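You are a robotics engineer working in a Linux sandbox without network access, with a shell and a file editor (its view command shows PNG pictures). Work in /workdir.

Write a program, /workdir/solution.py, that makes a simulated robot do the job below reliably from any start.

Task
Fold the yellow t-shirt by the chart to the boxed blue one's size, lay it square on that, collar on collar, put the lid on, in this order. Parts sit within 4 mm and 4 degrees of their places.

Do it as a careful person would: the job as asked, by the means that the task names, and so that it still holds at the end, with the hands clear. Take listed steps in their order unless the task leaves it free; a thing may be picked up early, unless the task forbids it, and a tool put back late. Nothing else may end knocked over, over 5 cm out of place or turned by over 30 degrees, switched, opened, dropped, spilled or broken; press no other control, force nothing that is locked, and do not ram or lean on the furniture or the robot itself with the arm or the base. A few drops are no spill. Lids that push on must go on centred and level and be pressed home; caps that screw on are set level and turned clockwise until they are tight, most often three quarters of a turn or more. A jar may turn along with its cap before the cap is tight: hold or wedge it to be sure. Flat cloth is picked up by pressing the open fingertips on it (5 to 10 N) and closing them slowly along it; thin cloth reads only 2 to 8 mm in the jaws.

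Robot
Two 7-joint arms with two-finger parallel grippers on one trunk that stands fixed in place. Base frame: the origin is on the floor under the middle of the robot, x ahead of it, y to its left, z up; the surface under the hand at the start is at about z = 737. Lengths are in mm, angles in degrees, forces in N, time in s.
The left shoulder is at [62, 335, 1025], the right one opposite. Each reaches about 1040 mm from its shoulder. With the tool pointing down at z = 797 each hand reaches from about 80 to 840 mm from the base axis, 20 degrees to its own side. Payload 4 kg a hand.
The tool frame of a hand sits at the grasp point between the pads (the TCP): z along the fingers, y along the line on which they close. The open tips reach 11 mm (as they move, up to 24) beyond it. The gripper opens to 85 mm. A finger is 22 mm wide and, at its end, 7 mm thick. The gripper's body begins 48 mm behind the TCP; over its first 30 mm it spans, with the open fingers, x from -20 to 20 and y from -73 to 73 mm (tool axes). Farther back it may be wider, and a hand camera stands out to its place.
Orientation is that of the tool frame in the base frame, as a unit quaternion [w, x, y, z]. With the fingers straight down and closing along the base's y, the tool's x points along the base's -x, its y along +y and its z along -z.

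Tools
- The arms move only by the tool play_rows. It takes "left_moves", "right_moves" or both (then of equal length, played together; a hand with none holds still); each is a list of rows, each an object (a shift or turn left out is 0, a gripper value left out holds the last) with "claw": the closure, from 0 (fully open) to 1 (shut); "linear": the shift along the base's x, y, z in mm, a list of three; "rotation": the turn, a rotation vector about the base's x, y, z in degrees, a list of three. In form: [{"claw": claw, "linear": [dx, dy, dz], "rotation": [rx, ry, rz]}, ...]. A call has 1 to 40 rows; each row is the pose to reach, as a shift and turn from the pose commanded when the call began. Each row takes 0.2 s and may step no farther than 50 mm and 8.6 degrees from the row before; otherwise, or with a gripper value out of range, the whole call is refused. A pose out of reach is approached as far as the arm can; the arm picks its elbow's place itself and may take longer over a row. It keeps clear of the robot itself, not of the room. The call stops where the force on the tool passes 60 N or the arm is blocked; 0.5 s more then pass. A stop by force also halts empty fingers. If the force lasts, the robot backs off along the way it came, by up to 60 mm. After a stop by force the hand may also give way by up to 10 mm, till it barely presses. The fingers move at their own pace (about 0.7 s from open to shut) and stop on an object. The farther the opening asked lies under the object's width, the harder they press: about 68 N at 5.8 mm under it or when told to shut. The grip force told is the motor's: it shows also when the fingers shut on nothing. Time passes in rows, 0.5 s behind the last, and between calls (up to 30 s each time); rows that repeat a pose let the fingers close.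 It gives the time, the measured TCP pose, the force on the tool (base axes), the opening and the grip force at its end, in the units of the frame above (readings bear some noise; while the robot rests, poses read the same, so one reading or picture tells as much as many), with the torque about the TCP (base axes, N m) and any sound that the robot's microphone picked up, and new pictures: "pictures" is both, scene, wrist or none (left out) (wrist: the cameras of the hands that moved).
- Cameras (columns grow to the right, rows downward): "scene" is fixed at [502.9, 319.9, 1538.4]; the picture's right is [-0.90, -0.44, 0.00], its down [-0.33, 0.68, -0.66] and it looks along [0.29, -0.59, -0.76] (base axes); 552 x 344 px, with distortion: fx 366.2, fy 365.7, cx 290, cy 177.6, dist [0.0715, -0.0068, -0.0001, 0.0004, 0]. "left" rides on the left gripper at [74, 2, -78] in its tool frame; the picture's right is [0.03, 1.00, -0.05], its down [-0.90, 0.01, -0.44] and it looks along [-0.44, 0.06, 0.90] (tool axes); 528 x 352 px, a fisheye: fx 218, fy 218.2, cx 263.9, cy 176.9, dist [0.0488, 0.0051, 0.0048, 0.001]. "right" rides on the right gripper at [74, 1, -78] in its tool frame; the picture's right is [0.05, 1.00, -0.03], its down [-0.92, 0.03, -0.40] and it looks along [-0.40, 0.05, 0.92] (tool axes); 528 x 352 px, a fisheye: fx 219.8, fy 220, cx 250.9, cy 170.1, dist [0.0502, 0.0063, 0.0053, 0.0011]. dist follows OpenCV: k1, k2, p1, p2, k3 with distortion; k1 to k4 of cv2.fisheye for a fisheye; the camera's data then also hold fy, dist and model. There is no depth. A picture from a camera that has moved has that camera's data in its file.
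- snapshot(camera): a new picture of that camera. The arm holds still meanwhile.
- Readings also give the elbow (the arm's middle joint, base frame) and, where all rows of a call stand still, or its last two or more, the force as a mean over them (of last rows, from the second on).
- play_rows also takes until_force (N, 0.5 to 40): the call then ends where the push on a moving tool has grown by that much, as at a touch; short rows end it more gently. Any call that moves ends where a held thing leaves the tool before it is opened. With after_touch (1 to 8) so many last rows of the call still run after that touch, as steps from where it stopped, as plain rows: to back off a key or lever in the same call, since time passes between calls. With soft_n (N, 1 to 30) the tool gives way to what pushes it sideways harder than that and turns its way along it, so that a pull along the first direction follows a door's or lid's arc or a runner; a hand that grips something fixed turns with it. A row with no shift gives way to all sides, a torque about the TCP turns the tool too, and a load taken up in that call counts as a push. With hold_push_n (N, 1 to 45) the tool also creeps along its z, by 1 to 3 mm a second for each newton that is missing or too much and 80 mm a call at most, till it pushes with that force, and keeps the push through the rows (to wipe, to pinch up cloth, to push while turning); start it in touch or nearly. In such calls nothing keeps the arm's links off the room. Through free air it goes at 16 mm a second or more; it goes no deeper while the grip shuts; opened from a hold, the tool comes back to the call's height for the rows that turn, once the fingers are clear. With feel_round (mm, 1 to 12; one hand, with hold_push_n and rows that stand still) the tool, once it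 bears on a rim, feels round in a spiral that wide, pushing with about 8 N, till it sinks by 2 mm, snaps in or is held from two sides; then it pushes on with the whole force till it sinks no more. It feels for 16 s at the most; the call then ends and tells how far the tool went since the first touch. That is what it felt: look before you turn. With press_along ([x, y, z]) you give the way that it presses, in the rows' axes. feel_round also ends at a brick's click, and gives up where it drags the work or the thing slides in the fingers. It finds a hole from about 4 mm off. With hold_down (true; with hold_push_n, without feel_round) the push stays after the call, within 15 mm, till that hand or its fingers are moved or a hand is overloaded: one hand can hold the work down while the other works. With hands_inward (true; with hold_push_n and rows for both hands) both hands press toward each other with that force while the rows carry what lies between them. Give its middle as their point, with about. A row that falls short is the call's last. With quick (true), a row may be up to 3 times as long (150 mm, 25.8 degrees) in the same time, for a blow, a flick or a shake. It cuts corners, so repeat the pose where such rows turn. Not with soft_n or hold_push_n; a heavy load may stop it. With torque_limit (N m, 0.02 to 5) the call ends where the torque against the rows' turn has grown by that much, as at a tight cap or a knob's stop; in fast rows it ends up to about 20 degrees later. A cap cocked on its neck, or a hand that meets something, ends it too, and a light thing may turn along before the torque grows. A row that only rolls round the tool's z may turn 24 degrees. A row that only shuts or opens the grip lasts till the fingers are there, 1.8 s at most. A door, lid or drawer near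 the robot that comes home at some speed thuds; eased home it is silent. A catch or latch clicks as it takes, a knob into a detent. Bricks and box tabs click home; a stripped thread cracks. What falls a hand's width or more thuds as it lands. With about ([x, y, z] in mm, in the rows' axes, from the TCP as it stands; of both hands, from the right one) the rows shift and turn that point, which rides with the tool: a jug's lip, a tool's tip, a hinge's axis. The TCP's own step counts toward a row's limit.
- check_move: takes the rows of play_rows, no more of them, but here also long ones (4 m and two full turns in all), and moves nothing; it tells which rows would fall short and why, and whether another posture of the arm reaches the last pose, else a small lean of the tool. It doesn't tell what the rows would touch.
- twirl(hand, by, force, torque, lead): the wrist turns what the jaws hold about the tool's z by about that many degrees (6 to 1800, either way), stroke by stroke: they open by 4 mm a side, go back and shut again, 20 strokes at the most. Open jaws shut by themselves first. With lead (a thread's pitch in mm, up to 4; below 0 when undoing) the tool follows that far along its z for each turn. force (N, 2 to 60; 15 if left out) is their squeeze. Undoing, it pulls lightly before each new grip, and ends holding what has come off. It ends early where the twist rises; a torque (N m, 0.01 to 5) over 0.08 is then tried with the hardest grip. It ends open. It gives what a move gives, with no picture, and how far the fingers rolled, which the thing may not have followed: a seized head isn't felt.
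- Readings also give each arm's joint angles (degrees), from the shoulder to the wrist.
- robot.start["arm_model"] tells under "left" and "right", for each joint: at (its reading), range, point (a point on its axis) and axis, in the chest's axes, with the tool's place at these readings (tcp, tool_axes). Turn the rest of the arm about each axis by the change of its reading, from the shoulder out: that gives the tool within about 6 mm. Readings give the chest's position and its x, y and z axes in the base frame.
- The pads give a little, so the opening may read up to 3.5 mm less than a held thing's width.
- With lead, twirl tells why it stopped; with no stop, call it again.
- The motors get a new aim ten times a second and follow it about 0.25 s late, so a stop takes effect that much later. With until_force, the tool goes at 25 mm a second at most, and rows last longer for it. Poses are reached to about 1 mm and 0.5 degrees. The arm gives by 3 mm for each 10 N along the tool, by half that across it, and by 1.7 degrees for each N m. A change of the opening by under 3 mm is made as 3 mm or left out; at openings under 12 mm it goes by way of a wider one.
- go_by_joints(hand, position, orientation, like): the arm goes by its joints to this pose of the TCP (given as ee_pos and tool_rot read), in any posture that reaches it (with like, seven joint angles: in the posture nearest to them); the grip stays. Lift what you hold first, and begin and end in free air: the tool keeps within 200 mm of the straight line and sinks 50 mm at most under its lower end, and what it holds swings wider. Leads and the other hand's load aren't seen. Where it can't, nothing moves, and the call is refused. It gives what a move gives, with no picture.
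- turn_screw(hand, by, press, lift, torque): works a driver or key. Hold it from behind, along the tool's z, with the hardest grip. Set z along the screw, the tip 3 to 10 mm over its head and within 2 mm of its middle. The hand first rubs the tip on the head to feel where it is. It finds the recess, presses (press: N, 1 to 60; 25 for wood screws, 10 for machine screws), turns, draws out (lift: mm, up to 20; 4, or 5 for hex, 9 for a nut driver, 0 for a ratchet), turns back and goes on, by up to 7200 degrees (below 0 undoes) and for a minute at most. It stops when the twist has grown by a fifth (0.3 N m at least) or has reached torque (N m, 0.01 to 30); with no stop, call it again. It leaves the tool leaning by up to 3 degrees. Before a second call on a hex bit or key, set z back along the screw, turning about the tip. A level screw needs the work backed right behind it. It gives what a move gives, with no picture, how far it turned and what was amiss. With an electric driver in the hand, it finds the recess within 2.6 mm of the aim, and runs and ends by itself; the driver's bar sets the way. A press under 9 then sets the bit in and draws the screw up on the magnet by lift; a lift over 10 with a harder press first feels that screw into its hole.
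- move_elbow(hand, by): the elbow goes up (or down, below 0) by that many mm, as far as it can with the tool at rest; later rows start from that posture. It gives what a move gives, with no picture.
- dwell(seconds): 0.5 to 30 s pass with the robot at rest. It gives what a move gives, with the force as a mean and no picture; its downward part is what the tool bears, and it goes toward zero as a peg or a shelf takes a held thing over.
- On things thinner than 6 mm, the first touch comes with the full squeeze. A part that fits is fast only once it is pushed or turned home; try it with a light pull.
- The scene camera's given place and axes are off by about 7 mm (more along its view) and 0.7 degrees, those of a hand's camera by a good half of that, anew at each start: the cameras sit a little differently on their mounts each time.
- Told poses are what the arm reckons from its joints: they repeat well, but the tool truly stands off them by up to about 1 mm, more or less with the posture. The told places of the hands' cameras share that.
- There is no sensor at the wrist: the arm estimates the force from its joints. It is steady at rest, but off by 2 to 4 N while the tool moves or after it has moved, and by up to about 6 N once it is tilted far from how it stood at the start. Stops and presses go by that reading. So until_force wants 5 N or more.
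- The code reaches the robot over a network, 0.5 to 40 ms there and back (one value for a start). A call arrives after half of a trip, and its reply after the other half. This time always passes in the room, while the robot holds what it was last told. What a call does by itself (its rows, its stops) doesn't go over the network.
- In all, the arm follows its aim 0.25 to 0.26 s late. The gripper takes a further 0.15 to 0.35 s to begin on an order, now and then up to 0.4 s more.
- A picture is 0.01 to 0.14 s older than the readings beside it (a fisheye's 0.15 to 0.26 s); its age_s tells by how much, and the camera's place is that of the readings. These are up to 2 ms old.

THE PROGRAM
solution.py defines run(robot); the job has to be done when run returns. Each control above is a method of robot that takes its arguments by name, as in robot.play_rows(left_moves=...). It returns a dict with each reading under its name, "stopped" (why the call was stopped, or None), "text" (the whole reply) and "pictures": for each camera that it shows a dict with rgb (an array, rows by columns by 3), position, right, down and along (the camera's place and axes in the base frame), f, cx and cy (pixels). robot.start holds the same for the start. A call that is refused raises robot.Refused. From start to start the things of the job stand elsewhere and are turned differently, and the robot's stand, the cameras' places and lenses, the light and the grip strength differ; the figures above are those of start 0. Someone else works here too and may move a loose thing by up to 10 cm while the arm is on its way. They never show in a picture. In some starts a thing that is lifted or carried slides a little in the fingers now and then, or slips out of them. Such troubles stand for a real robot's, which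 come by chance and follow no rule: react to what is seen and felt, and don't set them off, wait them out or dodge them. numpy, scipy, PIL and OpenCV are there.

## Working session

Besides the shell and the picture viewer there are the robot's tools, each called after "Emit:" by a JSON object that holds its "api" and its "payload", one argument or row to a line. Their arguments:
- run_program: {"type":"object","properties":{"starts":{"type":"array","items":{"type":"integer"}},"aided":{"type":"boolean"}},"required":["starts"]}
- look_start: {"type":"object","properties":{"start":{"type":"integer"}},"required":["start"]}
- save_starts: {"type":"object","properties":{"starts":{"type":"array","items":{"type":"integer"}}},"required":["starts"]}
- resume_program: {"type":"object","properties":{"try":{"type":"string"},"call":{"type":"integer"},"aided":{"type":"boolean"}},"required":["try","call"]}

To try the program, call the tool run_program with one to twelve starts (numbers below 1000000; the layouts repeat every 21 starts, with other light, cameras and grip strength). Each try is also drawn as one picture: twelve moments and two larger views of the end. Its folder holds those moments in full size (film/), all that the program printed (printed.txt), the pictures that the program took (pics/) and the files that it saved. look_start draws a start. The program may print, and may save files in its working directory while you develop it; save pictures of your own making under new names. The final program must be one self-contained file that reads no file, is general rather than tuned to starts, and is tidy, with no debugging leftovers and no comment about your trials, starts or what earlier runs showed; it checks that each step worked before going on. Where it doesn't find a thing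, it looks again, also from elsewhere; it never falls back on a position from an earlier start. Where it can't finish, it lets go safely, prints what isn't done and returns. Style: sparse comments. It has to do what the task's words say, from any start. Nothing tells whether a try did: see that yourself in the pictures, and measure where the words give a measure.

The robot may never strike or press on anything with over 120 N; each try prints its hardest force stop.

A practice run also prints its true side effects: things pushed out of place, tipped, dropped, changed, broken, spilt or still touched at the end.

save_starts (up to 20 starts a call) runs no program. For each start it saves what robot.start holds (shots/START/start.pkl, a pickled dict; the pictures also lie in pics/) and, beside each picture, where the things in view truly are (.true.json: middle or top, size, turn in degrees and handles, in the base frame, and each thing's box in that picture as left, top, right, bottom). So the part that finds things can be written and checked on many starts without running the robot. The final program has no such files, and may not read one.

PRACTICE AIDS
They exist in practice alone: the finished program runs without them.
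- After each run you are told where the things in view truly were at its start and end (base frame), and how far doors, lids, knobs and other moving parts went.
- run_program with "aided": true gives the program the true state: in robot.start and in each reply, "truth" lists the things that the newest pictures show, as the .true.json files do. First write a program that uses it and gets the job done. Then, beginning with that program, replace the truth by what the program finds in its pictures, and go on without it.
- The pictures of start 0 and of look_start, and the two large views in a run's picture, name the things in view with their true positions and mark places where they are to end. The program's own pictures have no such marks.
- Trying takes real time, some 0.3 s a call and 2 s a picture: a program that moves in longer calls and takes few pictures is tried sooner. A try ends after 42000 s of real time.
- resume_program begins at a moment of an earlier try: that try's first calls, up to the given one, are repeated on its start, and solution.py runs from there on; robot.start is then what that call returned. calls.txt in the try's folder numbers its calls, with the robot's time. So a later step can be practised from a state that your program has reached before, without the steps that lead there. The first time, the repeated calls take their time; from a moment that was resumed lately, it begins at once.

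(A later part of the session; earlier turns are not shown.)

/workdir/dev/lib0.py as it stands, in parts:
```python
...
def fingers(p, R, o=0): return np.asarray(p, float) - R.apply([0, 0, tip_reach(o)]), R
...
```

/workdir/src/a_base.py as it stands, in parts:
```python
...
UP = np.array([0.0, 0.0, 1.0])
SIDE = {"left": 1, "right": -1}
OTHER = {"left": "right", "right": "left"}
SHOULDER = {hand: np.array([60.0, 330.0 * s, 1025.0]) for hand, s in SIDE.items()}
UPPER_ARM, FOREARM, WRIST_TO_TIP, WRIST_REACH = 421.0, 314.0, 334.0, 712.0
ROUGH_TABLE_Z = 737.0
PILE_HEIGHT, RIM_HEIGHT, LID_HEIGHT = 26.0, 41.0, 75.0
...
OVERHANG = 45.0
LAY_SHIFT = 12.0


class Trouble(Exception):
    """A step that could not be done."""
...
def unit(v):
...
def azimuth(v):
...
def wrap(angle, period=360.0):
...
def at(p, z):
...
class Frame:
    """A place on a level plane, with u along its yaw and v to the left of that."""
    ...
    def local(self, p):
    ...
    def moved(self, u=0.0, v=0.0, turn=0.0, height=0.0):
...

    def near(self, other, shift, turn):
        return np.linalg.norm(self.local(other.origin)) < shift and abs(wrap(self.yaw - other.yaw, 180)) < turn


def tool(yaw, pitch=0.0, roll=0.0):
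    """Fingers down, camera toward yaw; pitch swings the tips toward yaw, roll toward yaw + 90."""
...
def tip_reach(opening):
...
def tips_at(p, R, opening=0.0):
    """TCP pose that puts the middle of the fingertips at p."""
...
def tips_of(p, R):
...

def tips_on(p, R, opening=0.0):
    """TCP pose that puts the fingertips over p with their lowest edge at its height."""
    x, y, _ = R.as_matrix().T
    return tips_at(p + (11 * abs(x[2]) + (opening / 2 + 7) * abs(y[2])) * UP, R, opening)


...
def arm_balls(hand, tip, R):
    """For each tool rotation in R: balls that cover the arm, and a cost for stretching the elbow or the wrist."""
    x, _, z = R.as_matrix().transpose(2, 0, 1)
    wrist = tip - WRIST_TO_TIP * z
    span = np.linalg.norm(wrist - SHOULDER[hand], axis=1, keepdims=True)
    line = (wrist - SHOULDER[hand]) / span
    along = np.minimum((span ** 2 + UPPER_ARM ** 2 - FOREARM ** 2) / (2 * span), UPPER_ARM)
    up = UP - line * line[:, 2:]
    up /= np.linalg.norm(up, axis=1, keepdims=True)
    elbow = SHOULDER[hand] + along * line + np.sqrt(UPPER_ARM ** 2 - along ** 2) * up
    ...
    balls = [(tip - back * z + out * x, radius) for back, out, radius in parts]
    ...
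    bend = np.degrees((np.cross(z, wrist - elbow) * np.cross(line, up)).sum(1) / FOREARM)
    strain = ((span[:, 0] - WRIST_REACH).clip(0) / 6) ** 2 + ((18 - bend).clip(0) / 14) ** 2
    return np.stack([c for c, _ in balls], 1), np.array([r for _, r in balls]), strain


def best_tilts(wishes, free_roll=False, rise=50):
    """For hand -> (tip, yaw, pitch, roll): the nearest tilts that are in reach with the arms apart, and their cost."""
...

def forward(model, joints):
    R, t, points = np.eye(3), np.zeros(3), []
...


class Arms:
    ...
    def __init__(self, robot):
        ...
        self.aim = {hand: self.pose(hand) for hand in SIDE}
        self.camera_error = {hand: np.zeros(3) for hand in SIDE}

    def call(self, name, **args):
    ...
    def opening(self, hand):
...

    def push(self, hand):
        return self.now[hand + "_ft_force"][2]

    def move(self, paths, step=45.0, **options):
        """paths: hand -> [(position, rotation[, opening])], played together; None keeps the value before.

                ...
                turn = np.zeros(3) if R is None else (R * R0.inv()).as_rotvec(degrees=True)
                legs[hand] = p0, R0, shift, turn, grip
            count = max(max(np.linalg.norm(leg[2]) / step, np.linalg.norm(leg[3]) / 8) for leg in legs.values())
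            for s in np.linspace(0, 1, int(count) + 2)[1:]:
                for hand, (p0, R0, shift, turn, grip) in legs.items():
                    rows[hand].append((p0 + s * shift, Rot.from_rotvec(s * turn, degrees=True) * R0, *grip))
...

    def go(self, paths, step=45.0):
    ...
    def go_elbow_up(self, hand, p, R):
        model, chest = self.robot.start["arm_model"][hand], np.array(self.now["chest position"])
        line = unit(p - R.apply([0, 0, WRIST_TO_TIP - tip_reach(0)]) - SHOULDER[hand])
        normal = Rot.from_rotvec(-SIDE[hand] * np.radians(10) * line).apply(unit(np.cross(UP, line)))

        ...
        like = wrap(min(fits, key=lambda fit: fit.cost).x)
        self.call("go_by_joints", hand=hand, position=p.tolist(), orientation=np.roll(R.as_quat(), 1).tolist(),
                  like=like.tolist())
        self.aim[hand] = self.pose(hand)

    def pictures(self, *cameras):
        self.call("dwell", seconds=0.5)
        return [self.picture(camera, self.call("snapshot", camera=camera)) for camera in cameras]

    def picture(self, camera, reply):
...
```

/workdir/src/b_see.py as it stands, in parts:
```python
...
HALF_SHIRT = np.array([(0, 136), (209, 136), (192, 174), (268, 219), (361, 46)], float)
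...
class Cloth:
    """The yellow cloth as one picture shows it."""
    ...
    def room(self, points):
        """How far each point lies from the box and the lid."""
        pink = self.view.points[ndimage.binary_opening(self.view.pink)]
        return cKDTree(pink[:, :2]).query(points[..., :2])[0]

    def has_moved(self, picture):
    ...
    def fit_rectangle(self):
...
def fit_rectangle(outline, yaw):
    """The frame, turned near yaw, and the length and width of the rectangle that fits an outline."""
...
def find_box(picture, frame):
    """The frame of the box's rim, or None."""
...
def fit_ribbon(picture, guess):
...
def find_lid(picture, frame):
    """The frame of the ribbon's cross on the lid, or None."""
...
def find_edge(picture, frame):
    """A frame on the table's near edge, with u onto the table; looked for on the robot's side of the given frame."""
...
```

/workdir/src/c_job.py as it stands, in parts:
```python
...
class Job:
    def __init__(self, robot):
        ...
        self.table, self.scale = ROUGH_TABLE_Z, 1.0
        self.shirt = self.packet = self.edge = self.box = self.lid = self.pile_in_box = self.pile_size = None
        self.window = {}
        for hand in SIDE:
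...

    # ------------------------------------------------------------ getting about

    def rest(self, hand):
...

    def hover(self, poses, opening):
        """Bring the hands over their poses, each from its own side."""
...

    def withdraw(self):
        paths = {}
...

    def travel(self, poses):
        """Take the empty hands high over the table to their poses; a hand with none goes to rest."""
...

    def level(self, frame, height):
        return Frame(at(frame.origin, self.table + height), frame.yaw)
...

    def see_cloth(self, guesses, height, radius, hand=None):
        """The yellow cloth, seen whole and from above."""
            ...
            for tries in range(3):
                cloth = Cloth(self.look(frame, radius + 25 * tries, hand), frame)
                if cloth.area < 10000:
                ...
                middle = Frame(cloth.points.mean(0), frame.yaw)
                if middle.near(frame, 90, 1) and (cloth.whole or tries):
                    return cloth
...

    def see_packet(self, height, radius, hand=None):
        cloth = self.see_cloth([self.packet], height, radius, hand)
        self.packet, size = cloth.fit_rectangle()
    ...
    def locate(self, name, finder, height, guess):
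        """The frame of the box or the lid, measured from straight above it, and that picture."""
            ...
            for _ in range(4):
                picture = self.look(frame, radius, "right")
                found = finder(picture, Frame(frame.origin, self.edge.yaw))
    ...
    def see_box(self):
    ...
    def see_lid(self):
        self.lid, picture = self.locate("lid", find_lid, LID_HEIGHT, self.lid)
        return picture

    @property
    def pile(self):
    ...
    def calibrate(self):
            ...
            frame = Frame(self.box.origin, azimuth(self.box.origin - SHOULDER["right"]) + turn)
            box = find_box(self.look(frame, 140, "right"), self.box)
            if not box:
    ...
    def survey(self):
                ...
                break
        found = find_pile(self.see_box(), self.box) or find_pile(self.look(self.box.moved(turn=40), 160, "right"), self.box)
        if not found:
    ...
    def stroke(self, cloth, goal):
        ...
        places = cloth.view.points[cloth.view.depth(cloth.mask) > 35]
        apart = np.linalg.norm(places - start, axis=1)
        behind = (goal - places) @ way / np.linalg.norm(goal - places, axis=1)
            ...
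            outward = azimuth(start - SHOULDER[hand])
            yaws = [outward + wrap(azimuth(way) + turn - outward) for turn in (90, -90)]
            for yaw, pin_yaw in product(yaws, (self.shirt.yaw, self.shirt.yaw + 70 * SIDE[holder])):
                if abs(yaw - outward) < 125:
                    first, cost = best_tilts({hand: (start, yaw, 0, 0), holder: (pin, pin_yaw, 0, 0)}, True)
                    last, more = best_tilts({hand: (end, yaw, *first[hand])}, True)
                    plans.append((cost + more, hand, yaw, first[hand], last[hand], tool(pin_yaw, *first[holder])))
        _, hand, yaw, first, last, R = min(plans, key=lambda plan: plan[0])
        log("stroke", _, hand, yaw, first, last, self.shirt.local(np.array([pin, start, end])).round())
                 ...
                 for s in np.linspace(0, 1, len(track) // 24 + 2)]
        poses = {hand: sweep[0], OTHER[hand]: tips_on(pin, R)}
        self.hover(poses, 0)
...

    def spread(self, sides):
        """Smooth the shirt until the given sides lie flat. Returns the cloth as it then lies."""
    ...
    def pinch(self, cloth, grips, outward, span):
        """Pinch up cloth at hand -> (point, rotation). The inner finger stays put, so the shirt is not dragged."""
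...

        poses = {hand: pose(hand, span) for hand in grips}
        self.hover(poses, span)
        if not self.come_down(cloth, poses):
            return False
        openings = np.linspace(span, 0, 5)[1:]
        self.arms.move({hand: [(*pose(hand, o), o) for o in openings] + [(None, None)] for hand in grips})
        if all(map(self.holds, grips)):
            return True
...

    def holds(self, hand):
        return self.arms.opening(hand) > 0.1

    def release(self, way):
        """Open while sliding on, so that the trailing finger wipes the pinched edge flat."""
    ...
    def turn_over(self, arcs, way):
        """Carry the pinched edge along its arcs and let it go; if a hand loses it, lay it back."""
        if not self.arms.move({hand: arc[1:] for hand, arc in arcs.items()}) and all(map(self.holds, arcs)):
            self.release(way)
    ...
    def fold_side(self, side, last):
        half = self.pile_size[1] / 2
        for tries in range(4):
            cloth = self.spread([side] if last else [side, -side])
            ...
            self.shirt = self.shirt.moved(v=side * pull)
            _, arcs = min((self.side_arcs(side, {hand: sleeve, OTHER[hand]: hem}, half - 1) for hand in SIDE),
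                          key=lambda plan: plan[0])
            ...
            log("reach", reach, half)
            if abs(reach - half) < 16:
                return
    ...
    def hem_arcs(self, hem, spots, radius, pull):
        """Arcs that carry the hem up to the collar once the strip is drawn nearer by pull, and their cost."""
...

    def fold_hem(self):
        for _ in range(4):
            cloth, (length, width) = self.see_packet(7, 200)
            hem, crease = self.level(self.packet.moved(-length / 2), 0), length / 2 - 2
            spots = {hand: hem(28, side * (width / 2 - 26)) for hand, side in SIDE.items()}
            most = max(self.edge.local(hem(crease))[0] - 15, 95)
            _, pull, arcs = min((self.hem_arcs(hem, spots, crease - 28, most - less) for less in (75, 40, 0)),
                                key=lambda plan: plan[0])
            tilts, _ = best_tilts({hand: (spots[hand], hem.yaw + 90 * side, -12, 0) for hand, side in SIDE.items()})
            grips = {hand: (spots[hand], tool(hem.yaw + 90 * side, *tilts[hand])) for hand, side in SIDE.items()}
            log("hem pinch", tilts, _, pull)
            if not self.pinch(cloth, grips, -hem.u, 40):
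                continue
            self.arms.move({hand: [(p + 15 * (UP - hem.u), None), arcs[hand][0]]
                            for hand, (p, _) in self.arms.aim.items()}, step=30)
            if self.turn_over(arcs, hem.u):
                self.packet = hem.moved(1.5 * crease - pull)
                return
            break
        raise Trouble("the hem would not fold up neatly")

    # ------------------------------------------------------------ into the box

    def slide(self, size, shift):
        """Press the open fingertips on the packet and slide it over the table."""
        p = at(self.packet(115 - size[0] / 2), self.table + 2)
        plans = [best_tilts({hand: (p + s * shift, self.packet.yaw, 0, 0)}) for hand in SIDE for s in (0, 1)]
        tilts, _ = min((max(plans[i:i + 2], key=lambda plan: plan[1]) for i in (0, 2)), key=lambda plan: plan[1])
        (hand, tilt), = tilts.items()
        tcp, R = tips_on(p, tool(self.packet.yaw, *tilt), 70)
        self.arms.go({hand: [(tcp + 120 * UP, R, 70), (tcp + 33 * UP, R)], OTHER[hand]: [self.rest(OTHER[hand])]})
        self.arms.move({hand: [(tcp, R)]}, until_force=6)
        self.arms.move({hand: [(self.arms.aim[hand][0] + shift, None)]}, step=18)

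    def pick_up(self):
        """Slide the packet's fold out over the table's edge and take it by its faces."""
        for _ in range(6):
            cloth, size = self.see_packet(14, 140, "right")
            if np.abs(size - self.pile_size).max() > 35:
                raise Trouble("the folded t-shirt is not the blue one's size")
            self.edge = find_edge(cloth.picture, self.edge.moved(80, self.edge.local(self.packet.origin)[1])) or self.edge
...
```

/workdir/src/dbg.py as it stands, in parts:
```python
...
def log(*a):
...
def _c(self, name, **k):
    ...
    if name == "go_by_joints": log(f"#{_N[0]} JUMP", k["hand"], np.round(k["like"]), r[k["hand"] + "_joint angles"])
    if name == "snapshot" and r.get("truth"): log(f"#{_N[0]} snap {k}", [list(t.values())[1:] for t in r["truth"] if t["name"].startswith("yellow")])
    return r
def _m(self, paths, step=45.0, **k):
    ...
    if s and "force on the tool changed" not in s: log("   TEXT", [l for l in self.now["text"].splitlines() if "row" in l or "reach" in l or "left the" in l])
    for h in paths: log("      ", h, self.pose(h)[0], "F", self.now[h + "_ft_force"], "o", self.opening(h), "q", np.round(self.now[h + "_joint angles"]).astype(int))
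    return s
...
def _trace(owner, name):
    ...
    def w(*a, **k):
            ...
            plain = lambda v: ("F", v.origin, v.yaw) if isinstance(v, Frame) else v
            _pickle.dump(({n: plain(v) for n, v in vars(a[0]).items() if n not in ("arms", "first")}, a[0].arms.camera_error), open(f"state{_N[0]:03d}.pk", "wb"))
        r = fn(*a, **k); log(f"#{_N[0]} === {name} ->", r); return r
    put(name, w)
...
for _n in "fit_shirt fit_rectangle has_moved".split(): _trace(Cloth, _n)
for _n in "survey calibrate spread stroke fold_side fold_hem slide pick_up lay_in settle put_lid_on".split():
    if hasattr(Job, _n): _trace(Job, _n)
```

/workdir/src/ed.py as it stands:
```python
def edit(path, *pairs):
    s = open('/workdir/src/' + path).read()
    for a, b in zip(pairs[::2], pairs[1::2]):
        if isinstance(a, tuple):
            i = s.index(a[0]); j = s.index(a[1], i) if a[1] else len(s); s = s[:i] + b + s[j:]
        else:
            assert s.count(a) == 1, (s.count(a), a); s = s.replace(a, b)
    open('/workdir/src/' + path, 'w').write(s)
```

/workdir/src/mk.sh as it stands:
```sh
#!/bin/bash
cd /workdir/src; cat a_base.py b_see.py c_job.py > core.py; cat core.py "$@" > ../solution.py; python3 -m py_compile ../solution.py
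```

```bash
cd /workdir/src && cp c_job.py c_job_018.py && python3 - <<'EOF'
from ed import edit
edit('a_base.py',
'''UPPER_ARM, FOREARM, WRIST_TO_TIP, WRIST_REACH = 421.0, 314.0, 334.0, 712.0
''','''UPPER_ARM, FOREARM, WRIST_TO_TIP = 421.0, 314.0, 334.0
WRIST_NEAREST, WRIST_REACH = 290.0, 712.0
''',
'''    strain = ((span[:, 0] - WRIST_REACH).clip(0) / 6) ** 2 + ((18 - bend).clip(0) / 14) ** 2
''','''    strain = ((span - span.clip(WRIST_NEAREST, WRIST_REACH))[:, 0] / 6) ** 2 + ((18 - bend).clip(0) / 14) ** 2
''',
'''def forward(model, joints):''','''def leaning(hand, tip, yaw, roll):
    """Pose with the fingertips at tip, as near to that roll as the arm comfortably gets."""
    rolls = np.arange(-30, 50)
    cost = arm_balls(hand, tip, tool(yaw, 0, rolls))[2] + ((rolls - roll) / 10) ** 2
    return tips_at(tip, tool(yaw, 0, rolls[cost.argmin()]))


def forward(model, joints):''',
'''    def push(self, hand):
        return self.now[hand + "_ft_force"][2]
''','''    def holds(self, hand):
        return self.opening(hand) > 0.1 and self.now[hand + "_gripper_force"] > 5
''',
'''        self.call("go_by_joints", hand=hand, position=p.tolist(), orientation=np.roll(R.as_quat(), 1).tolist(),
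                  like=like.tolist())
        self.aim[hand] = self.pose(hand)
''','''        try:
            self.call("go_by_joints", hand=hand, position=p.tolist(), orientation=np.roll(R.as_quat(), 1).tolist(),
                      like=like.tolist())
            self.aim[hand] = self.pose(hand)
        except self.robot.Refused:
            self.go({hand: [(p, R)]})
''')
edit('b_see.py',
'''        return cKDTree(pink[:, :2]).query(points[..., :2])[0]
''','''        return np.minimum(cKDTree(pink[:, :2]).query(points[..., :2])[0], 300)
''')
edit('c_job.py',
('    def hover(self','    def withdraw'),'',
('        self.window = {}','    # ------------------------------------------------------------ getting about'),
'''        picture, (p, R) = self.first["right"], arms.pose("right")
        eye, along = R.inv().apply([picture.position - p, picture.axes[2]])
        top = np.arctan2(along[0], along[2]) + 0.96 * picture.data["cy"] / picture.data["fy"]
        tips = np.arctan2(11 - eye[0], 11 - eye[2])
        self.window = eye, np.degrees(top + tips) / 2, (top - tips) / 2

''',
('    def travel(self','    def level('),
'''    def travel(self, pose=None):
        """Take the empty right hand high over the table to that pose or to rest, and the left one to rest."""
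        self.withdraw()
        paths = {"left": [(*self.rest("left"), 85)], "right": [(*(pose or self.rest("right")), 85)]}
        self.arms.move(paths)
        twisted = list(filter(self.arms.is_twisted, SIDE))
        for hand in twisted:
            self.arms.go_elbow_up(hand, *self.rest(hand))
        if twisted:
            self.arms.move(paths)

    def look(self, frame, radius):
        """A picture by the right hand that shows that far round the frame's origin, from as near above as it gets."""
        eye, middle, spread = self.window
        height = min(radius / np.tan(spread), self.table + 410 - frame.origin[2])
        for back in range(0, 500, 10):
            p = frame(height=height) + back * unit(at(SHOULDER["right"] - frame.origin, 0))
            pitch, roll = -np.degrees(np.arctan(frame.local(p) / height))
            R = tool(frame.yaw, pitch - middle, roll)
            p = p - R.apply(eye)
            if np.linalg.norm(wrist_of(p, R) - SHOULDER["right"]) < WRIST_REACH - 10:
                break
        self.travel((p, R))
        return self.arms.pictures("right")[0]

''',
'def see_cloth(self, guesses, height, radius, hand=None):','def see_cloth(self, guesses, height, radius):',
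'self.look(frame, radius + 25 * tries, hand)','self.look(frame, radius + 25 * tries)',
'''    def see_packet(self, height, radius, hand=None):
        cloth = self.see_cloth([self.packet], height, radius, hand)''','''    def see_packet(self, height, radius):
        cloth = self.see_cloth([self.packet], height, radius)''',
'self.look(frame, radius, "right")','self.look(frame, radius)',
'self.look(frame, 140, "right")','self.look(frame, 140)',
'self.look(self.box.moved(turn=40), 160, "right")','self.look(self.box.moved(turn=40), 160)',
'''        self.lid, picture = self.locate("lid", find_lid, LID_HEIGHT, self.lid)
        return picture
''','''        self.lid, _ = self.locate("lid", find_lid, LID_HEIGHT, self.lid)
''',
'apart = np.linalg.norm(places - start, axis=1)','apart = cKDTree(track).query(places)[0]',
'''            yaws = [outward + wrap(azimuth(way) + turn - outward) for turn in (90, -90)]
''','''            yaws = [outward + wrap(azimuth(way) + turn - outward) for turn in (90, -90)]
            crossed = ((SIDE[hand] * (pin - track)[:, 1]).max().clip(0) / 50) ** 2
''',
'''                    plans.append((cost + more, hand, yaw, first[hand], last[hand], tool(pin_yaw, *first[holder])))
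''','''                    R = tool(pin_yaw, *first[holder])
                    plans.append((cost + more + crossed, hand, yaw, first[hand], last[hand], R))
''',
('        poses = {hand: sweep[0], OTHER','    def spread('),
'''        if self.come_down(cloth, {hand: sweep[0], OTHER[hand]: tips_on(pin, R)}, 0):
            self.arms.move({hand: sweep[1:]})

    def come_down(self, cloth, poses, opening):
        """Set the hands on the cloth, each from its own side, unless it no longer lies as it was seen."""
        stopped = self.arms.move({hand: [(p + (-30, 70 * SIDE[hand], 140), R, opening), (p + 60 * UP, R)]
                                  for hand, (p, R) in poses.items()})
        if stopped or any(cloth.has_moved(picture) for picture in self.arms.pictures(*poses)):
            return False
        self.arms.move({hand: [pose] for hand, pose in poses.items()}, until_force=25)
        return all(self.arms.pose(hand)[0][2] < p[2] + 12 for hand, (p, _) in poses.items())

''',
'''        poses = {hand: pose(hand, span) for hand in grips}
        self.hover(poses, span)
        if not self.come_down(cloth, poses):
''','''        if not self.come_down(cloth, {hand: pose(hand, span) for hand in grips}, span):
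''',
'all(map(self.holds, grips))','all(map(self.arms.holds, grips))',
'all(map(self.holds, arcs))','all(map(self.arms.holds, arcs))',
('    def holds(self','    def release('),'',
'half = self.pile_size[1] / 2\n','half = self.pile_size[1] / 2\n',
'half - 1) for hand','half + 3) for hand',
'abs(reach - half) < 16','abs(reach - half) < 18',
('    def fold_hem(self',''),
'''    def fold_hem(self):
        for _ in range(6):
            cloth, (length, width) = self.see_packet(7, 200)
            hem, crease = self.level(self.packet.moved(-length / 2), 0), length / 2 + 2
            if self.edge.local(hem.origin)[0] < 0:
                missing = self.scale * HALF_SHIRT[-1, 0] + 25 - self.edge.local(hem(length))[0]
                self.slide(hem(length - 50), missing * hem.u)
                continue
            spots = {hand: hem(28, side * (width / 2 - 26)) for hand, side in SIDE.items()}
            most = max(self.edge.local(hem(crease))[0] - 15, 95)
            _, pull, arcs = min((self.hem_arcs(hem, spots, crease - 28, most - less) for less in (75, 40, 0)),
                                key=lambda plan: plan[0])
            tilts, _ = best_tilts({hand: (spots[hand], hem.yaw + 90 * side, -12, 0) for hand, side in SIDE.items()})
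            grips = {hand: (spots[hand], tool(hem.yaw + 90 * side, *tilts[hand])) for hand, side in SIDE.items()}
            log("hem pinch", tilts, _, pull)
            if not self.pinch(cloth, grips, -hem.u, 40):
                continue
            self.arms.move({hand: [(p + 15 * (UP - hem.u), None), arcs[hand][0]]
                            for hand, (p, _) in self.arms.aim.items()}, step=30)
            if self.turn_over(arcs, hem.u):
                self.packet = hem.moved(1.5 * crease - pull)
                return
        raise Trouble("the hem would not fold up")

    def fold(self):
        self.fold_side(1, last=False)
        self.fold_side(-1, last=True)
        self.fold_hem()

    # ------------------------------------------------------------ into the box

    def slide(self, spot, shift):
        """Press the open fingertips on the folded shirt and slide it over the table."""
        p = at(spot, self.table + 2)
        plans = [best_tilts({hand: (p + s * shift, self.packet.yaw, 0, 0)}) for hand in SIDE for s in (0, 1)]
        tilts, _ = min((max(plans[i:i + 2], key=lambda plan: plan[1]) for i in (0, 2)), key=lambda plan: plan[1])
        (hand, tilt), = tilts.items()
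        tcp, R = tips_on(p, tool(self.packet.yaw, *tilt), 70)
        self.arms.go({hand: [(tcp + 120 * UP, R, 70), (tcp + 33 * UP, R)], OTHER[hand]: [self.rest(OTHER[hand])]})
        self.arms.move({hand: [(tcp, R)]}, until_force=6)
        self.arms.move({hand: [(self.arms.aim[hand][0] + shift, None)]}, step=18)
        self.packet = Frame(self.packet.origin + shift, self.packet.yaw)

    def clamp(self, grip):
        """Take the overhanging fold by its faces and lift it till the packet hangs."""
        def pose(u, v, height, roll):
            return tips_at(grip(u, v, height), tool(grip.yaw + 90, 0, -roll))

        way_in = [pose(-42, -60, 130, 30), pose(-47, 0, 70, 55), pose(-42, 0, 8, 76), pose(0, 0, 0, 76)]
        self.arms.move({"right": [pose(0, -60, 200, 0)]})
        self.arms.go_elbow_up("right", *way_in[0])
        if not self.arms.move({"right": way_in[1:]}):
            self.arms.move({"right": [(*pose(0, 0, 3 * k, 76), 85 - 85 * k / 4) for k in (1, 2, 3, 4, 4)]})
        if not self.arms.holds("right"):
            self.arms.move({"right": [(*step, 85) for step in way_in[::-1]]})
            return False
        self.arms.move({"right": [pose(23, 0, 70, 55), pose(48, -20, 130, 25), pose(48, -60, 215, 0)]}, step=30)
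        return self.arms.holds("right")

    def pick_up(self):
        """Slide the packet's fold out over the table's edge and take it. Returns its length below the grip and in all."""
        for _ in range(8):
            cloth, size = self.see_packet(14, 140)
            if np.abs(size - self.pile_size).max() > 35:
                raise Trouble("the folded t-shirt is not the blue one's size")
            self.edge = find_edge(cloth.picture, self.edge.moved(80, self.edge.local(self.packet.origin)[1])) or self.edge
            fold = self.level(self.packet.moved(-size[0] / 2), 0)
            overhang = -self.edge.local(fold.origin)[0]
            if abs(overhang - OVERHANG) > 8:
                aside = np.clip(min(fold.origin[1], cloth.room(cloth.outline).min() - 70), 0, 120)
                self.slide(fold(115), (overhang - OVERHANG) * self.edge.u - aside * self.edge.v)
            elif self.clamp(fold.moved(overhang - 8)):
                return size[0] - overhang + 8, size[0]
        raise Trouble("the folded t-shirt could not be taken up")

    def lay_in(self):
        """Set the hanging packet's collar end on the blue collar and lay it back, so that it ends face up."""
        def pose(u, height, roll=25):
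            tip = self.pile(length / 2 - free + LAY_SHIFT + u, 0, height)
            return leaning("right", tip, self.pile.yaw - 90, roll)

        self.see_box()
        free, length = self.pick_up()
        halfway = (self.arms.aim["right"][0] + pose(180, free + 58, 0)[0]) / 2
        self.arms.move({"right": [(halfway, tool((self.packet.yaw + self.pile.yaw) / 2))]})
        for _ in range(3):
            self.arms.go({"right": [pose(180, free + 58, 0)]})
            box = find_box(self.arms.pictures("right")[0], self.box)
            if not box or not box.near(self.box, 130, 45) or box.near(self.box, 15, 4):
                break
            self.box = box
        if not self.arms.holds("right"):
            raise Trouble("the folded t-shirt slipped out of the hand")
        self.arms.move({"right": [pose(170, free + 39), pose(167, free + 4), pose(125, free - 6)]}, step=30)
        self.arms.move({"right": [pose(75, 105), pose(50, 80), pose(20, 48), pose(0, 26)]}, step=25)
        self.arms.move({"right": [(*pose(-5, 26), 25), (*pose(-13, 28), 45), pose(-23, 32), pose(-35, 45), pose(-55, 80)]},
                       step=20)
        self.check_pile()

    def check_pile(self):
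        cloth = Cloth(self.see_box(), self.level(self.pile, PILE_HEIGHT + 20), 250)
        if cloth.area < 10000:
            raise Trouble("the yellow t-shirt is not in the box")
        packet, size = cloth.fit_rectangle()
        log("RESULT", self.pile.local(packet.origin), packet.yaw - self.pile.yaw, size, self.pile_size)
        if (np.abs(self.pile.local(packet.origin)) + np.abs(size - self.pile_size) / 2).max() > 25:
            raise Trouble("the yellow t-shirt does not lie square on the blue one")

    # ------------------------------------------------------------ the lid

    def grip_lid(self):
        """Take the lid by its bow. Returns the ribbon's frame as seen from the grip, or None."""
        arms, lid = self.arms, self.lid
        wishes = [{"right": (at(f.origin, self.table + 130), f.yaw, 8, 0)} for f in (lid, self.box)]
        R = tool(lid.yaw, max(best_tilts(wish)[0]["right"][0] for wish in wishes))
        tcp, _ = tips_on(lid.origin, R, 45)
        arms.go({"right": [(tcp + 100 * UP, R, 70)]})
        if not arms.move({"right": [(tcp - 12 * UP, R)]}, until_force=5):
            return None
        touch = at(tcp, arms.pose("right")[0][2])
        arms.go({"right": [(touch + 8 * UP, R)]})
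        ribbon = fit_ribbon(arms.pictures("right")[0], lid.moved(height=touch[2] - tips_on(lid.origin, R, 70)[0][2]))
        if not ribbon or not ribbon.near(lid, 10, 5):
            return None
        arms.move({"right": [(None, None, 0)]})
        return ribbon if arms.opening("right") > 20 else None

    def carry_lid(self, ribbon, parking):
        """Lower the held lid onto the box; if it does not go home, take it back to the parking place."""
        arms, (grip, R) = self.arms, self.arms.aim["right"]
        lifted = ribbon.origin[2] - self.lid.origin[2]
        on_table = lifted < 15

        def pose(frame, height):
            turn = Rot.from_euler("z", frame.yaw - self.lid.yaw, degrees=True)
            return at(frame(*self.lid.local(grip)), grip[2] + height - lifted * (not on_table)), turn * R

        if on_table and not arms.move({"right": [pose(self.lid, 85), pose(self.box, 85)]}, step=30):
            expected = self.box.moved(*self.lid.local(ribbon.origin), ribbon.yaw - self.lid.yaw)
            expected.origin[2] = ribbon.origin[2] + 85
            held = fit_ribbon(arms.pictures("right")[0], expected)
            if held:
                goal = self.box.moved(*held.local(expected.origin), expected.yaw - held.yaw)
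                log("inhand", held.local(expected.origin), expected.yaw - held.yaw)
                arms.move({"right": [pose(goal, 75), pose(goal, -6)]}, until_force=8)
                log("SEAT", arms.pose("right")[0][2] - grip[2])
                if arms.pose("right")[0][2] < grip[2] + 12:
                    return True
        if arms.holds("right"):
            arms.move({"right": [(at(arms.aim["right"][0], pose(parking, 105)[0][2]), None), pose(parking, 105)]}, step=30)
        if arms.holds("right"):
            arms.move({"right": [pose(parking, 105), pose(parking, -6)]}, until_force=6)
        return False

    def put_lid_on(self):
        parking = None
        self.lid = find_lid(self.see_box(), self.level(self.box, LID_HEIGHT))
        for _ in range(8):
            self.see_lid()
            ribbon = self.grip_lid()
            if ribbon and (not parking or ribbon.origin[2] < self.lid.origin[2] + 15):
                parking = self.lid
            home = ribbon and self.carry_lid(ribbon, parking)
            self.arms.move({"right": [(None, None, 70)]})
            self.lid = Frame(self.arms.aim["right"][0], self.box.yaw)
            self.arms.move({"right": [(self.lid.origin + 60 * UP, None)]})
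            if home:
                self.see_lid()
                log("LID", self.box.local(self.lid.origin), self.lid.yaw - self.box.yaw)
                if self.lid.near(self.box, 8, 4):
                    return
            box = find_box(self.look(self.box, 135), self.box)
            if box:
                self.box = box
                self.see_box()
        raise Trouble("the lid would not go on")

    def let_go(self):
        """Set down whatever is still held and take the hands away."""
        for hand in filter(self.arms.holds, SIDE):
            p = self.arms.aim[hand][0]
            self.arms.move({hand: [(at(p, min(p[2], self.table + 60)), None)]}, until_force=6)
            self.arms.move({hand: [(None, None, 70)]})
        self.travel()


def run(robot):
    job = Job(robot)
    steps = {"find the things": job.survey, "fold the yellow t-shirt": job.fold,
             "lay it on the blue one": job.lay_in, "put the lid on": job.put_lid_on}
    try:
        for name in list(steps):
            steps[name]()
            del steps[name]
    except (Trouble, robot.Refused) as trouble:
        print(f"Stopped: {trouble}. Not done: {', '.join(steps)}.")
    finally:
        job.let_go()
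''')
EOF
sed -i 's/"survey calibrate spread stroke fold_side fold_hem slide pick_up lay_in settle put_lid_on"/"survey calibrate spread stroke fold_side fold_hem slide pick_up clamp lay_in grip_lid carry_lid put_lid_on"/' dbg.py
./mk.sh dbg.py; grep -h "gripper_force" -r ../runs/018_start20/calls.txt | head -3; python3 -c "
from scipy.spatial import cKDTree; import numpy as np
print(cKDTree(np.zeros((0,2))).query([1,2]))"; head -c 1500 ../runs/018_start20/calls.txt; grep -rh -i "grip.*force\|gripper_force" ../runs/00*/printed.txt | head -8
```

```text
(inf, 0)
1 5.4 s play_rows
2 6.7 s play_rows
3 7.7 s dwell
4 7.7 s snapshot
5 12.1 s play_rows
6 14.1 s play_rows
7 15.7 s play_rows
8 18.9 s play_rows
9 19.9 s dwell
10 19.9 s snapshot
11 23.0 s play_rows
12 24.0 s dwell
13 24.0 s snapshot
14 26.0 s play_rows
15 27.0 s dwell
16 27.0 s snapshot
17 29.7 s play_rows
18 30.7 s dwell
19 30.7 s snapshot
20 33.4 s play_rows
21 34.4 s dwell
22 34.4 s snapshot
23 37.8 s play_rows
24 38.8 s dwell
25 38.8 s snapshot
26 41.4 s play_rows
27 42.4 s dwell
28 42.4 s snapshot
29 44.7 s play_rows
30 45.7 s dwell
31 45.7 s snapshot
32 52.7 s play_rows
33 53.7 s dwell
34 53.7 s snapshot
35 53.7 s snapshot
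36 56.8 s play_rows
37 58.7 s play_rows
38 59.6 s play_rows
39 64.1 s play_rows
40 65.1 s dwell
41 65.1 s snapshot
42 71.3 s play_rows
43 72.3 s dwell
44 72.3 s snapshot
45 72.3 s snapshot
46 75.3 s play_rows
47 76.6 s play_rows
48 78.9 s play_rows
49 83.0 s play_rows
50 84.0 s dwell
51 84.0 s snapshot
52 88.8 s play_rows
53 89.8 s dwell
54 89.8 s snapshot
55 89.8 s snapshot
56 92.8 s play_rows
57 94.3 s play_rows
58 97.8 s play_rows
59 100.3 s play_rows
60 102.3 s play_rows
61 105.1 s play_rows
62 106.1 s dwell
63 106.1 s snapshot
64 107.5 s play_rows
65 108.5 s dwell
66 108.5 s snapshot
67 113.2 s play_rows
68 114.2 s dwell
69 114.2 s snapshot
70 114.3 s snapshot
71 117.3 s play_rows
72 119.7 s play_rows
73 122.2 s play_rows
74 124.2 s play_rows
75 125.5 s play_rows
76 128.2 s play_rows
77 129.3 s dwell
78 129.3 s snapshot
79 130.0 s play_rows
80 131left_gripper_force: 0.0
right_gripper_force: 0.1
left_gripper_force: 0.2
right_gripper_force: 0.0
left_gripper_force: 12.4
right_gripper_force: 15.8
left_gripper_force: 0.0
right_gripper_force: 0.0
```

```bash
cd /workdir/src && python3 - <<'EOF'
from ed import edit
edit('a_base.py',
'''        return self.opening(hand) > 0.1 and self.now[hand + "_gripper_force"] > 5
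''','''        return self.shut[hand] and self.opening(hand) > 0.1
''',
'''        self.camera_error = {hand: np.zeros(3) for hand in SIDE}
''','''        self.shut = {hand: False for hand in SIDE}
        self.camera_error = {hand: np.zeros(3) for hand in SIDE}
''',
'''                legs[hand] = p0, R0, shift, turn, grip
''','''                legs[hand] = p0, R0, shift, turn, grip
                if grip:
                    self.shut[hand] = grip == [0]
''',
'''            self.go({hand: [(p, R)]})
''','''            self.move({hand: [(p, R)]})
''',
'''def tips_on(''','''def wrist_of(p, R):
    return tips_of(p, R) - R.apply([0, 0, WRIST_TO_TIP])


def tips_on(''',
'unit(p - R.apply([0, 0, WRIST_TO_TIP - tip_reach(0)]) - SHOULDER[hand])','unit(wrist_of(p, R) - SHOULDER[hand])')
edit('c_job.py',
('        def pose(u, height, roll=25):','        halfway ='),
'''        self.see_box()
        free, length = self.pick_up()

        def pose(u, height, roll=25):
            tip = self.pile(length / 2 - free + LAY_SHIFT + u, 0, height)
            return leaning("right", tip, self.pile.yaw - 90, roll)

''',
('    def grip_lid(self','    def let_go('),
'''    def grip_lid(self):
        """Take the lid by its bow. Returns the ribbon's frame as the camera sees it from there, or None."""
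        arms, lid = self.arms, self.lid
        wishes = [{"right": (at(f.origin, self.table + 130), f.yaw, 8, 0)} for f in (lid, self.box)]
        R = tool(lid.yaw, max(best_tilts(wish)[0]["right"][0] for wish in wishes))
        tcp, _ = tips_on(lid.origin, R, 45)
        arms.go({"right": [(tcp + 100 * UP, R, 70)]})
        if not arms.move({"right": [(tcp - 12 * UP, R)]}, until_force=5):
            return None
        touch = at(tcp, arms.pose("right")[0][2])
        arms.go({"right": [(touch + 8 * UP, R)]})
        self.lid = lid.moved(height=touch[2] - tips_on(lid.origin, R, 70)[0][2])
        self.lid_grip = self.lid, *arms.aim["right"]
        ribbon = fit_ribbon(arms.pictures("right")[0], self.lid)
        if not ribbon or not ribbon.near(lid, 10, 5):
            return None
        arms.move({"right": [(None, None, 0)]})
        return ribbon if arms.opening("right") > 20 else None

    def move_lid(self, places, **options):
        """Move the held lid through (frame, height over the table). Tells whether it is still held."""
        lid, p, R = self.lid_grip
        path = [(self.level(frame, LID_HEIGHT + height)(*lid.local(p), p[2] - lid.origin[2]),
                 Rot.from_euler("z", frame.yaw - lid.yaw, degrees=True) * R) for frame, height in places]
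        self.arms.move({"right": path}, step=30, **options)
        return self.arms.opening("right") > 20

    def seat_lid(self, ribbon):
        """Lower the held lid over the box, allowing for how it has slid in the fingers. Tells whether it went home."""
        if not self.move_lid([(self.lid, LID_LIFT), (self.box, LID_LIFT)]):
            return False
        over = self.level(self.box, LID_HEIGHT + LID_LIFT)
        expected = over.moved(*self.lid.local(ribbon.origin), ribbon.yaw - self.lid.yaw)
        held = fit_ribbon(self.arms.pictures("right")[0], expected)
        if not held:
            return False
        goal = self.box.moved(*held.local(expected.origin), expected.yaw - held.yaw)
        log("inhand", held.local(expected.origin), expected.yaw - held.yaw)
        start = self.arms.pose("right")[0][2]
        kept = self.move_lid([(goal, LID_LIFT - 15), (goal, -10)], until_force=10)
        log("SEAT", LID_LIFT - start + self.arms.pose("right")[0][2], self.lid.origin[2] - self.table)
        return kept and start - self.arms.pose("right")[0][2] > LID_LIFT - 18

    def put_lid_on(self):
        self.lid = find_lid(self.see_box(), self.level(self.box, LID_HEIGHT))
        parking, home = None, False
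        for _ in range(8):
            self.see_lid()
            log("LID", self.box.local(self.lid.origin), self.lid.yaw - self.box.yaw)
            if home and self.lid.near(self.box, 8, 4):
                return
            beside = not self.lid.near(self.box, 190)
            if beside and parking:
                self.see_box()
            ribbon = self.grip_lid()
            # A lid that has fallen onto something is first stood level on the table again.
            level = beside and self.lid.origin[2] < self.table + LID_HEIGHT + 15
            parking = self.lid if level or not parking else parking
            home = ribbon and level and self.seat_lid(ribbon)
            if not home and self.arms.holds("right"):
                if self.move_lid([(self.box if level else self.lid, LID_LIFT + 15), (parking, LID_LIFT + 15)]):
                    self.move_lid([(parking, -10)], until_force=6)
            self.arms.move({"right": [(None, None, 70)]})
            self.lid = Frame(self.arms.aim["right"][0], self.box.yaw if home else self.lid.yaw)
            self.arms.move({"right": [(self.lid(height=60), None)]})
        raise Trouble("the lid would not go on")

''',
'''    except (Trouble, robot.Refused) as trouble:
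        print(f"Stopped: {trouble}. Not done: {', '.join(steps)}.")
    finally:
        job.let_go()
''','''    except Exception as trouble:
        print(f"Stopped: {trouble}. Not done: {', '.join(steps)}.")
    job.let_go()
''',
'''        self.shirt = self.packet = self.edge = self.box = self.lid = self.pile_in_box = self.pile_size = None
''','''        self.shirt = self.packet = self.edge = self.box = self.lid = None
        self.pile_in_box = self.pile_size = self.lid_grip = None
''',
'middle.near(frame, 90, 1)','middle.near(frame, 90)')
edit('a_base.py','def near(self, other, shift, turn):','def near(self, other, shift, turn=180):',
'LAY_SHIFT = 12.0\n','LAY_SHIFT = 12.0\nLID_LIFT = 98.0\n')
edit('dbg.py','''        r = fn(*a, **k); log(''','''        try: r = fn(*a, **k)
        except Exception:
            import traceback; log("EXC", traceback.format_exc()); raise
        log(''',
'if n not in ("arms", "first")','if n not in ("arms", "first", "lid_grip")',
'"o", self.opening(h),','"o", self.opening(h), self.now[h + "_gripper_force"],',
'''if t["name"].startswith("yellow")])''','''if t["name"].startswith("yellow")], [(t["centre"], t["yaw"], t["tilt"]) for t in r["truth"] if "tilt" in t])''')
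EOF
./mk.sh dbg.py; python3 -m pyflakes ../solution.py 2>&1 | head; cat t3.py | head -30
```

```text
python3.13: No module named pyflakes
def run(robot):
    job = Job(robot); arms = job.arms
    arms.go({hand: arms.swing(hand, job.rest(hand)[0], 0) for hand in SIDE})
    cloth = job.see_cloth(job.spot_yellow(job.first.values()), 3, 250)
    job.shirt, _ = cloth.fit_shirt(); job.touch_table(cloth)
    rng = np.random.default_rng(int(abs(robot.start["left_ee_pos"][2]) * 10))
    cases = [(36, -1), (50, -1), (36, -2.5), (50, -2.5), (36, 0.5), (62, -1)]
    for k in rng.permutation(6):
        o, z = cases[k]
        job.see_shirt(); sh = job.shirt
        R = tool(sh.yaw, 26)
        grips = {"left": (sh(264, 185), sh.v), "right": (sh(36, -112), -sh.v)}
        pose = lambda h, x: tips_on(at(grips[h][0] + grips[h][1] * (x / 2 - (o - 36) * 0.8), job.table + z), R, x)
        job.hover({h: pose(h, o) for h in SIDE}, o)
        arms.move({h: [(pose(h, o)[0] + d * UP, R) for d in (16, 6, 0)] for h in SIDE})
        f0 = [arms.push(h) for h in SIDE]
        arms.move({h: [(*pose(h, x), x) for x in np.linspace(o, 0, 5)[1:]] + [(None, None)] for h in SIDE})
        o1 = [arms.opening(h) for h in SIDE]
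        arms.pictures(*SIDE)
        arms.move({h: [(pose(h, 0)[0] + 40 * UP - 12 * grips[h][1], R)] for h in SIDE})
        o2 = [arms.opening(h) for h in SIDE]
        arms.pictures(*SIDE); c = TRUTH["yellow"]["own_corners"]
        log("PINCH", o, z, f0, o1, o2, [round(c[i][2] - job.table) for i in (2, 0)], _N[0])
        arms.move({h: [(pose(h, 0)[0] + 5 * UP, R), (pose(h, 0)[0] + 5 * UP + 5 * grips[h][1], R, 30), (pose(h, 0)[0] + 5 * UP + 10 * grips[h][1], R), (pose(h, 0)[0] + 5 * UP + 45 * grips[h][1], R)] for h in SIDE})
```

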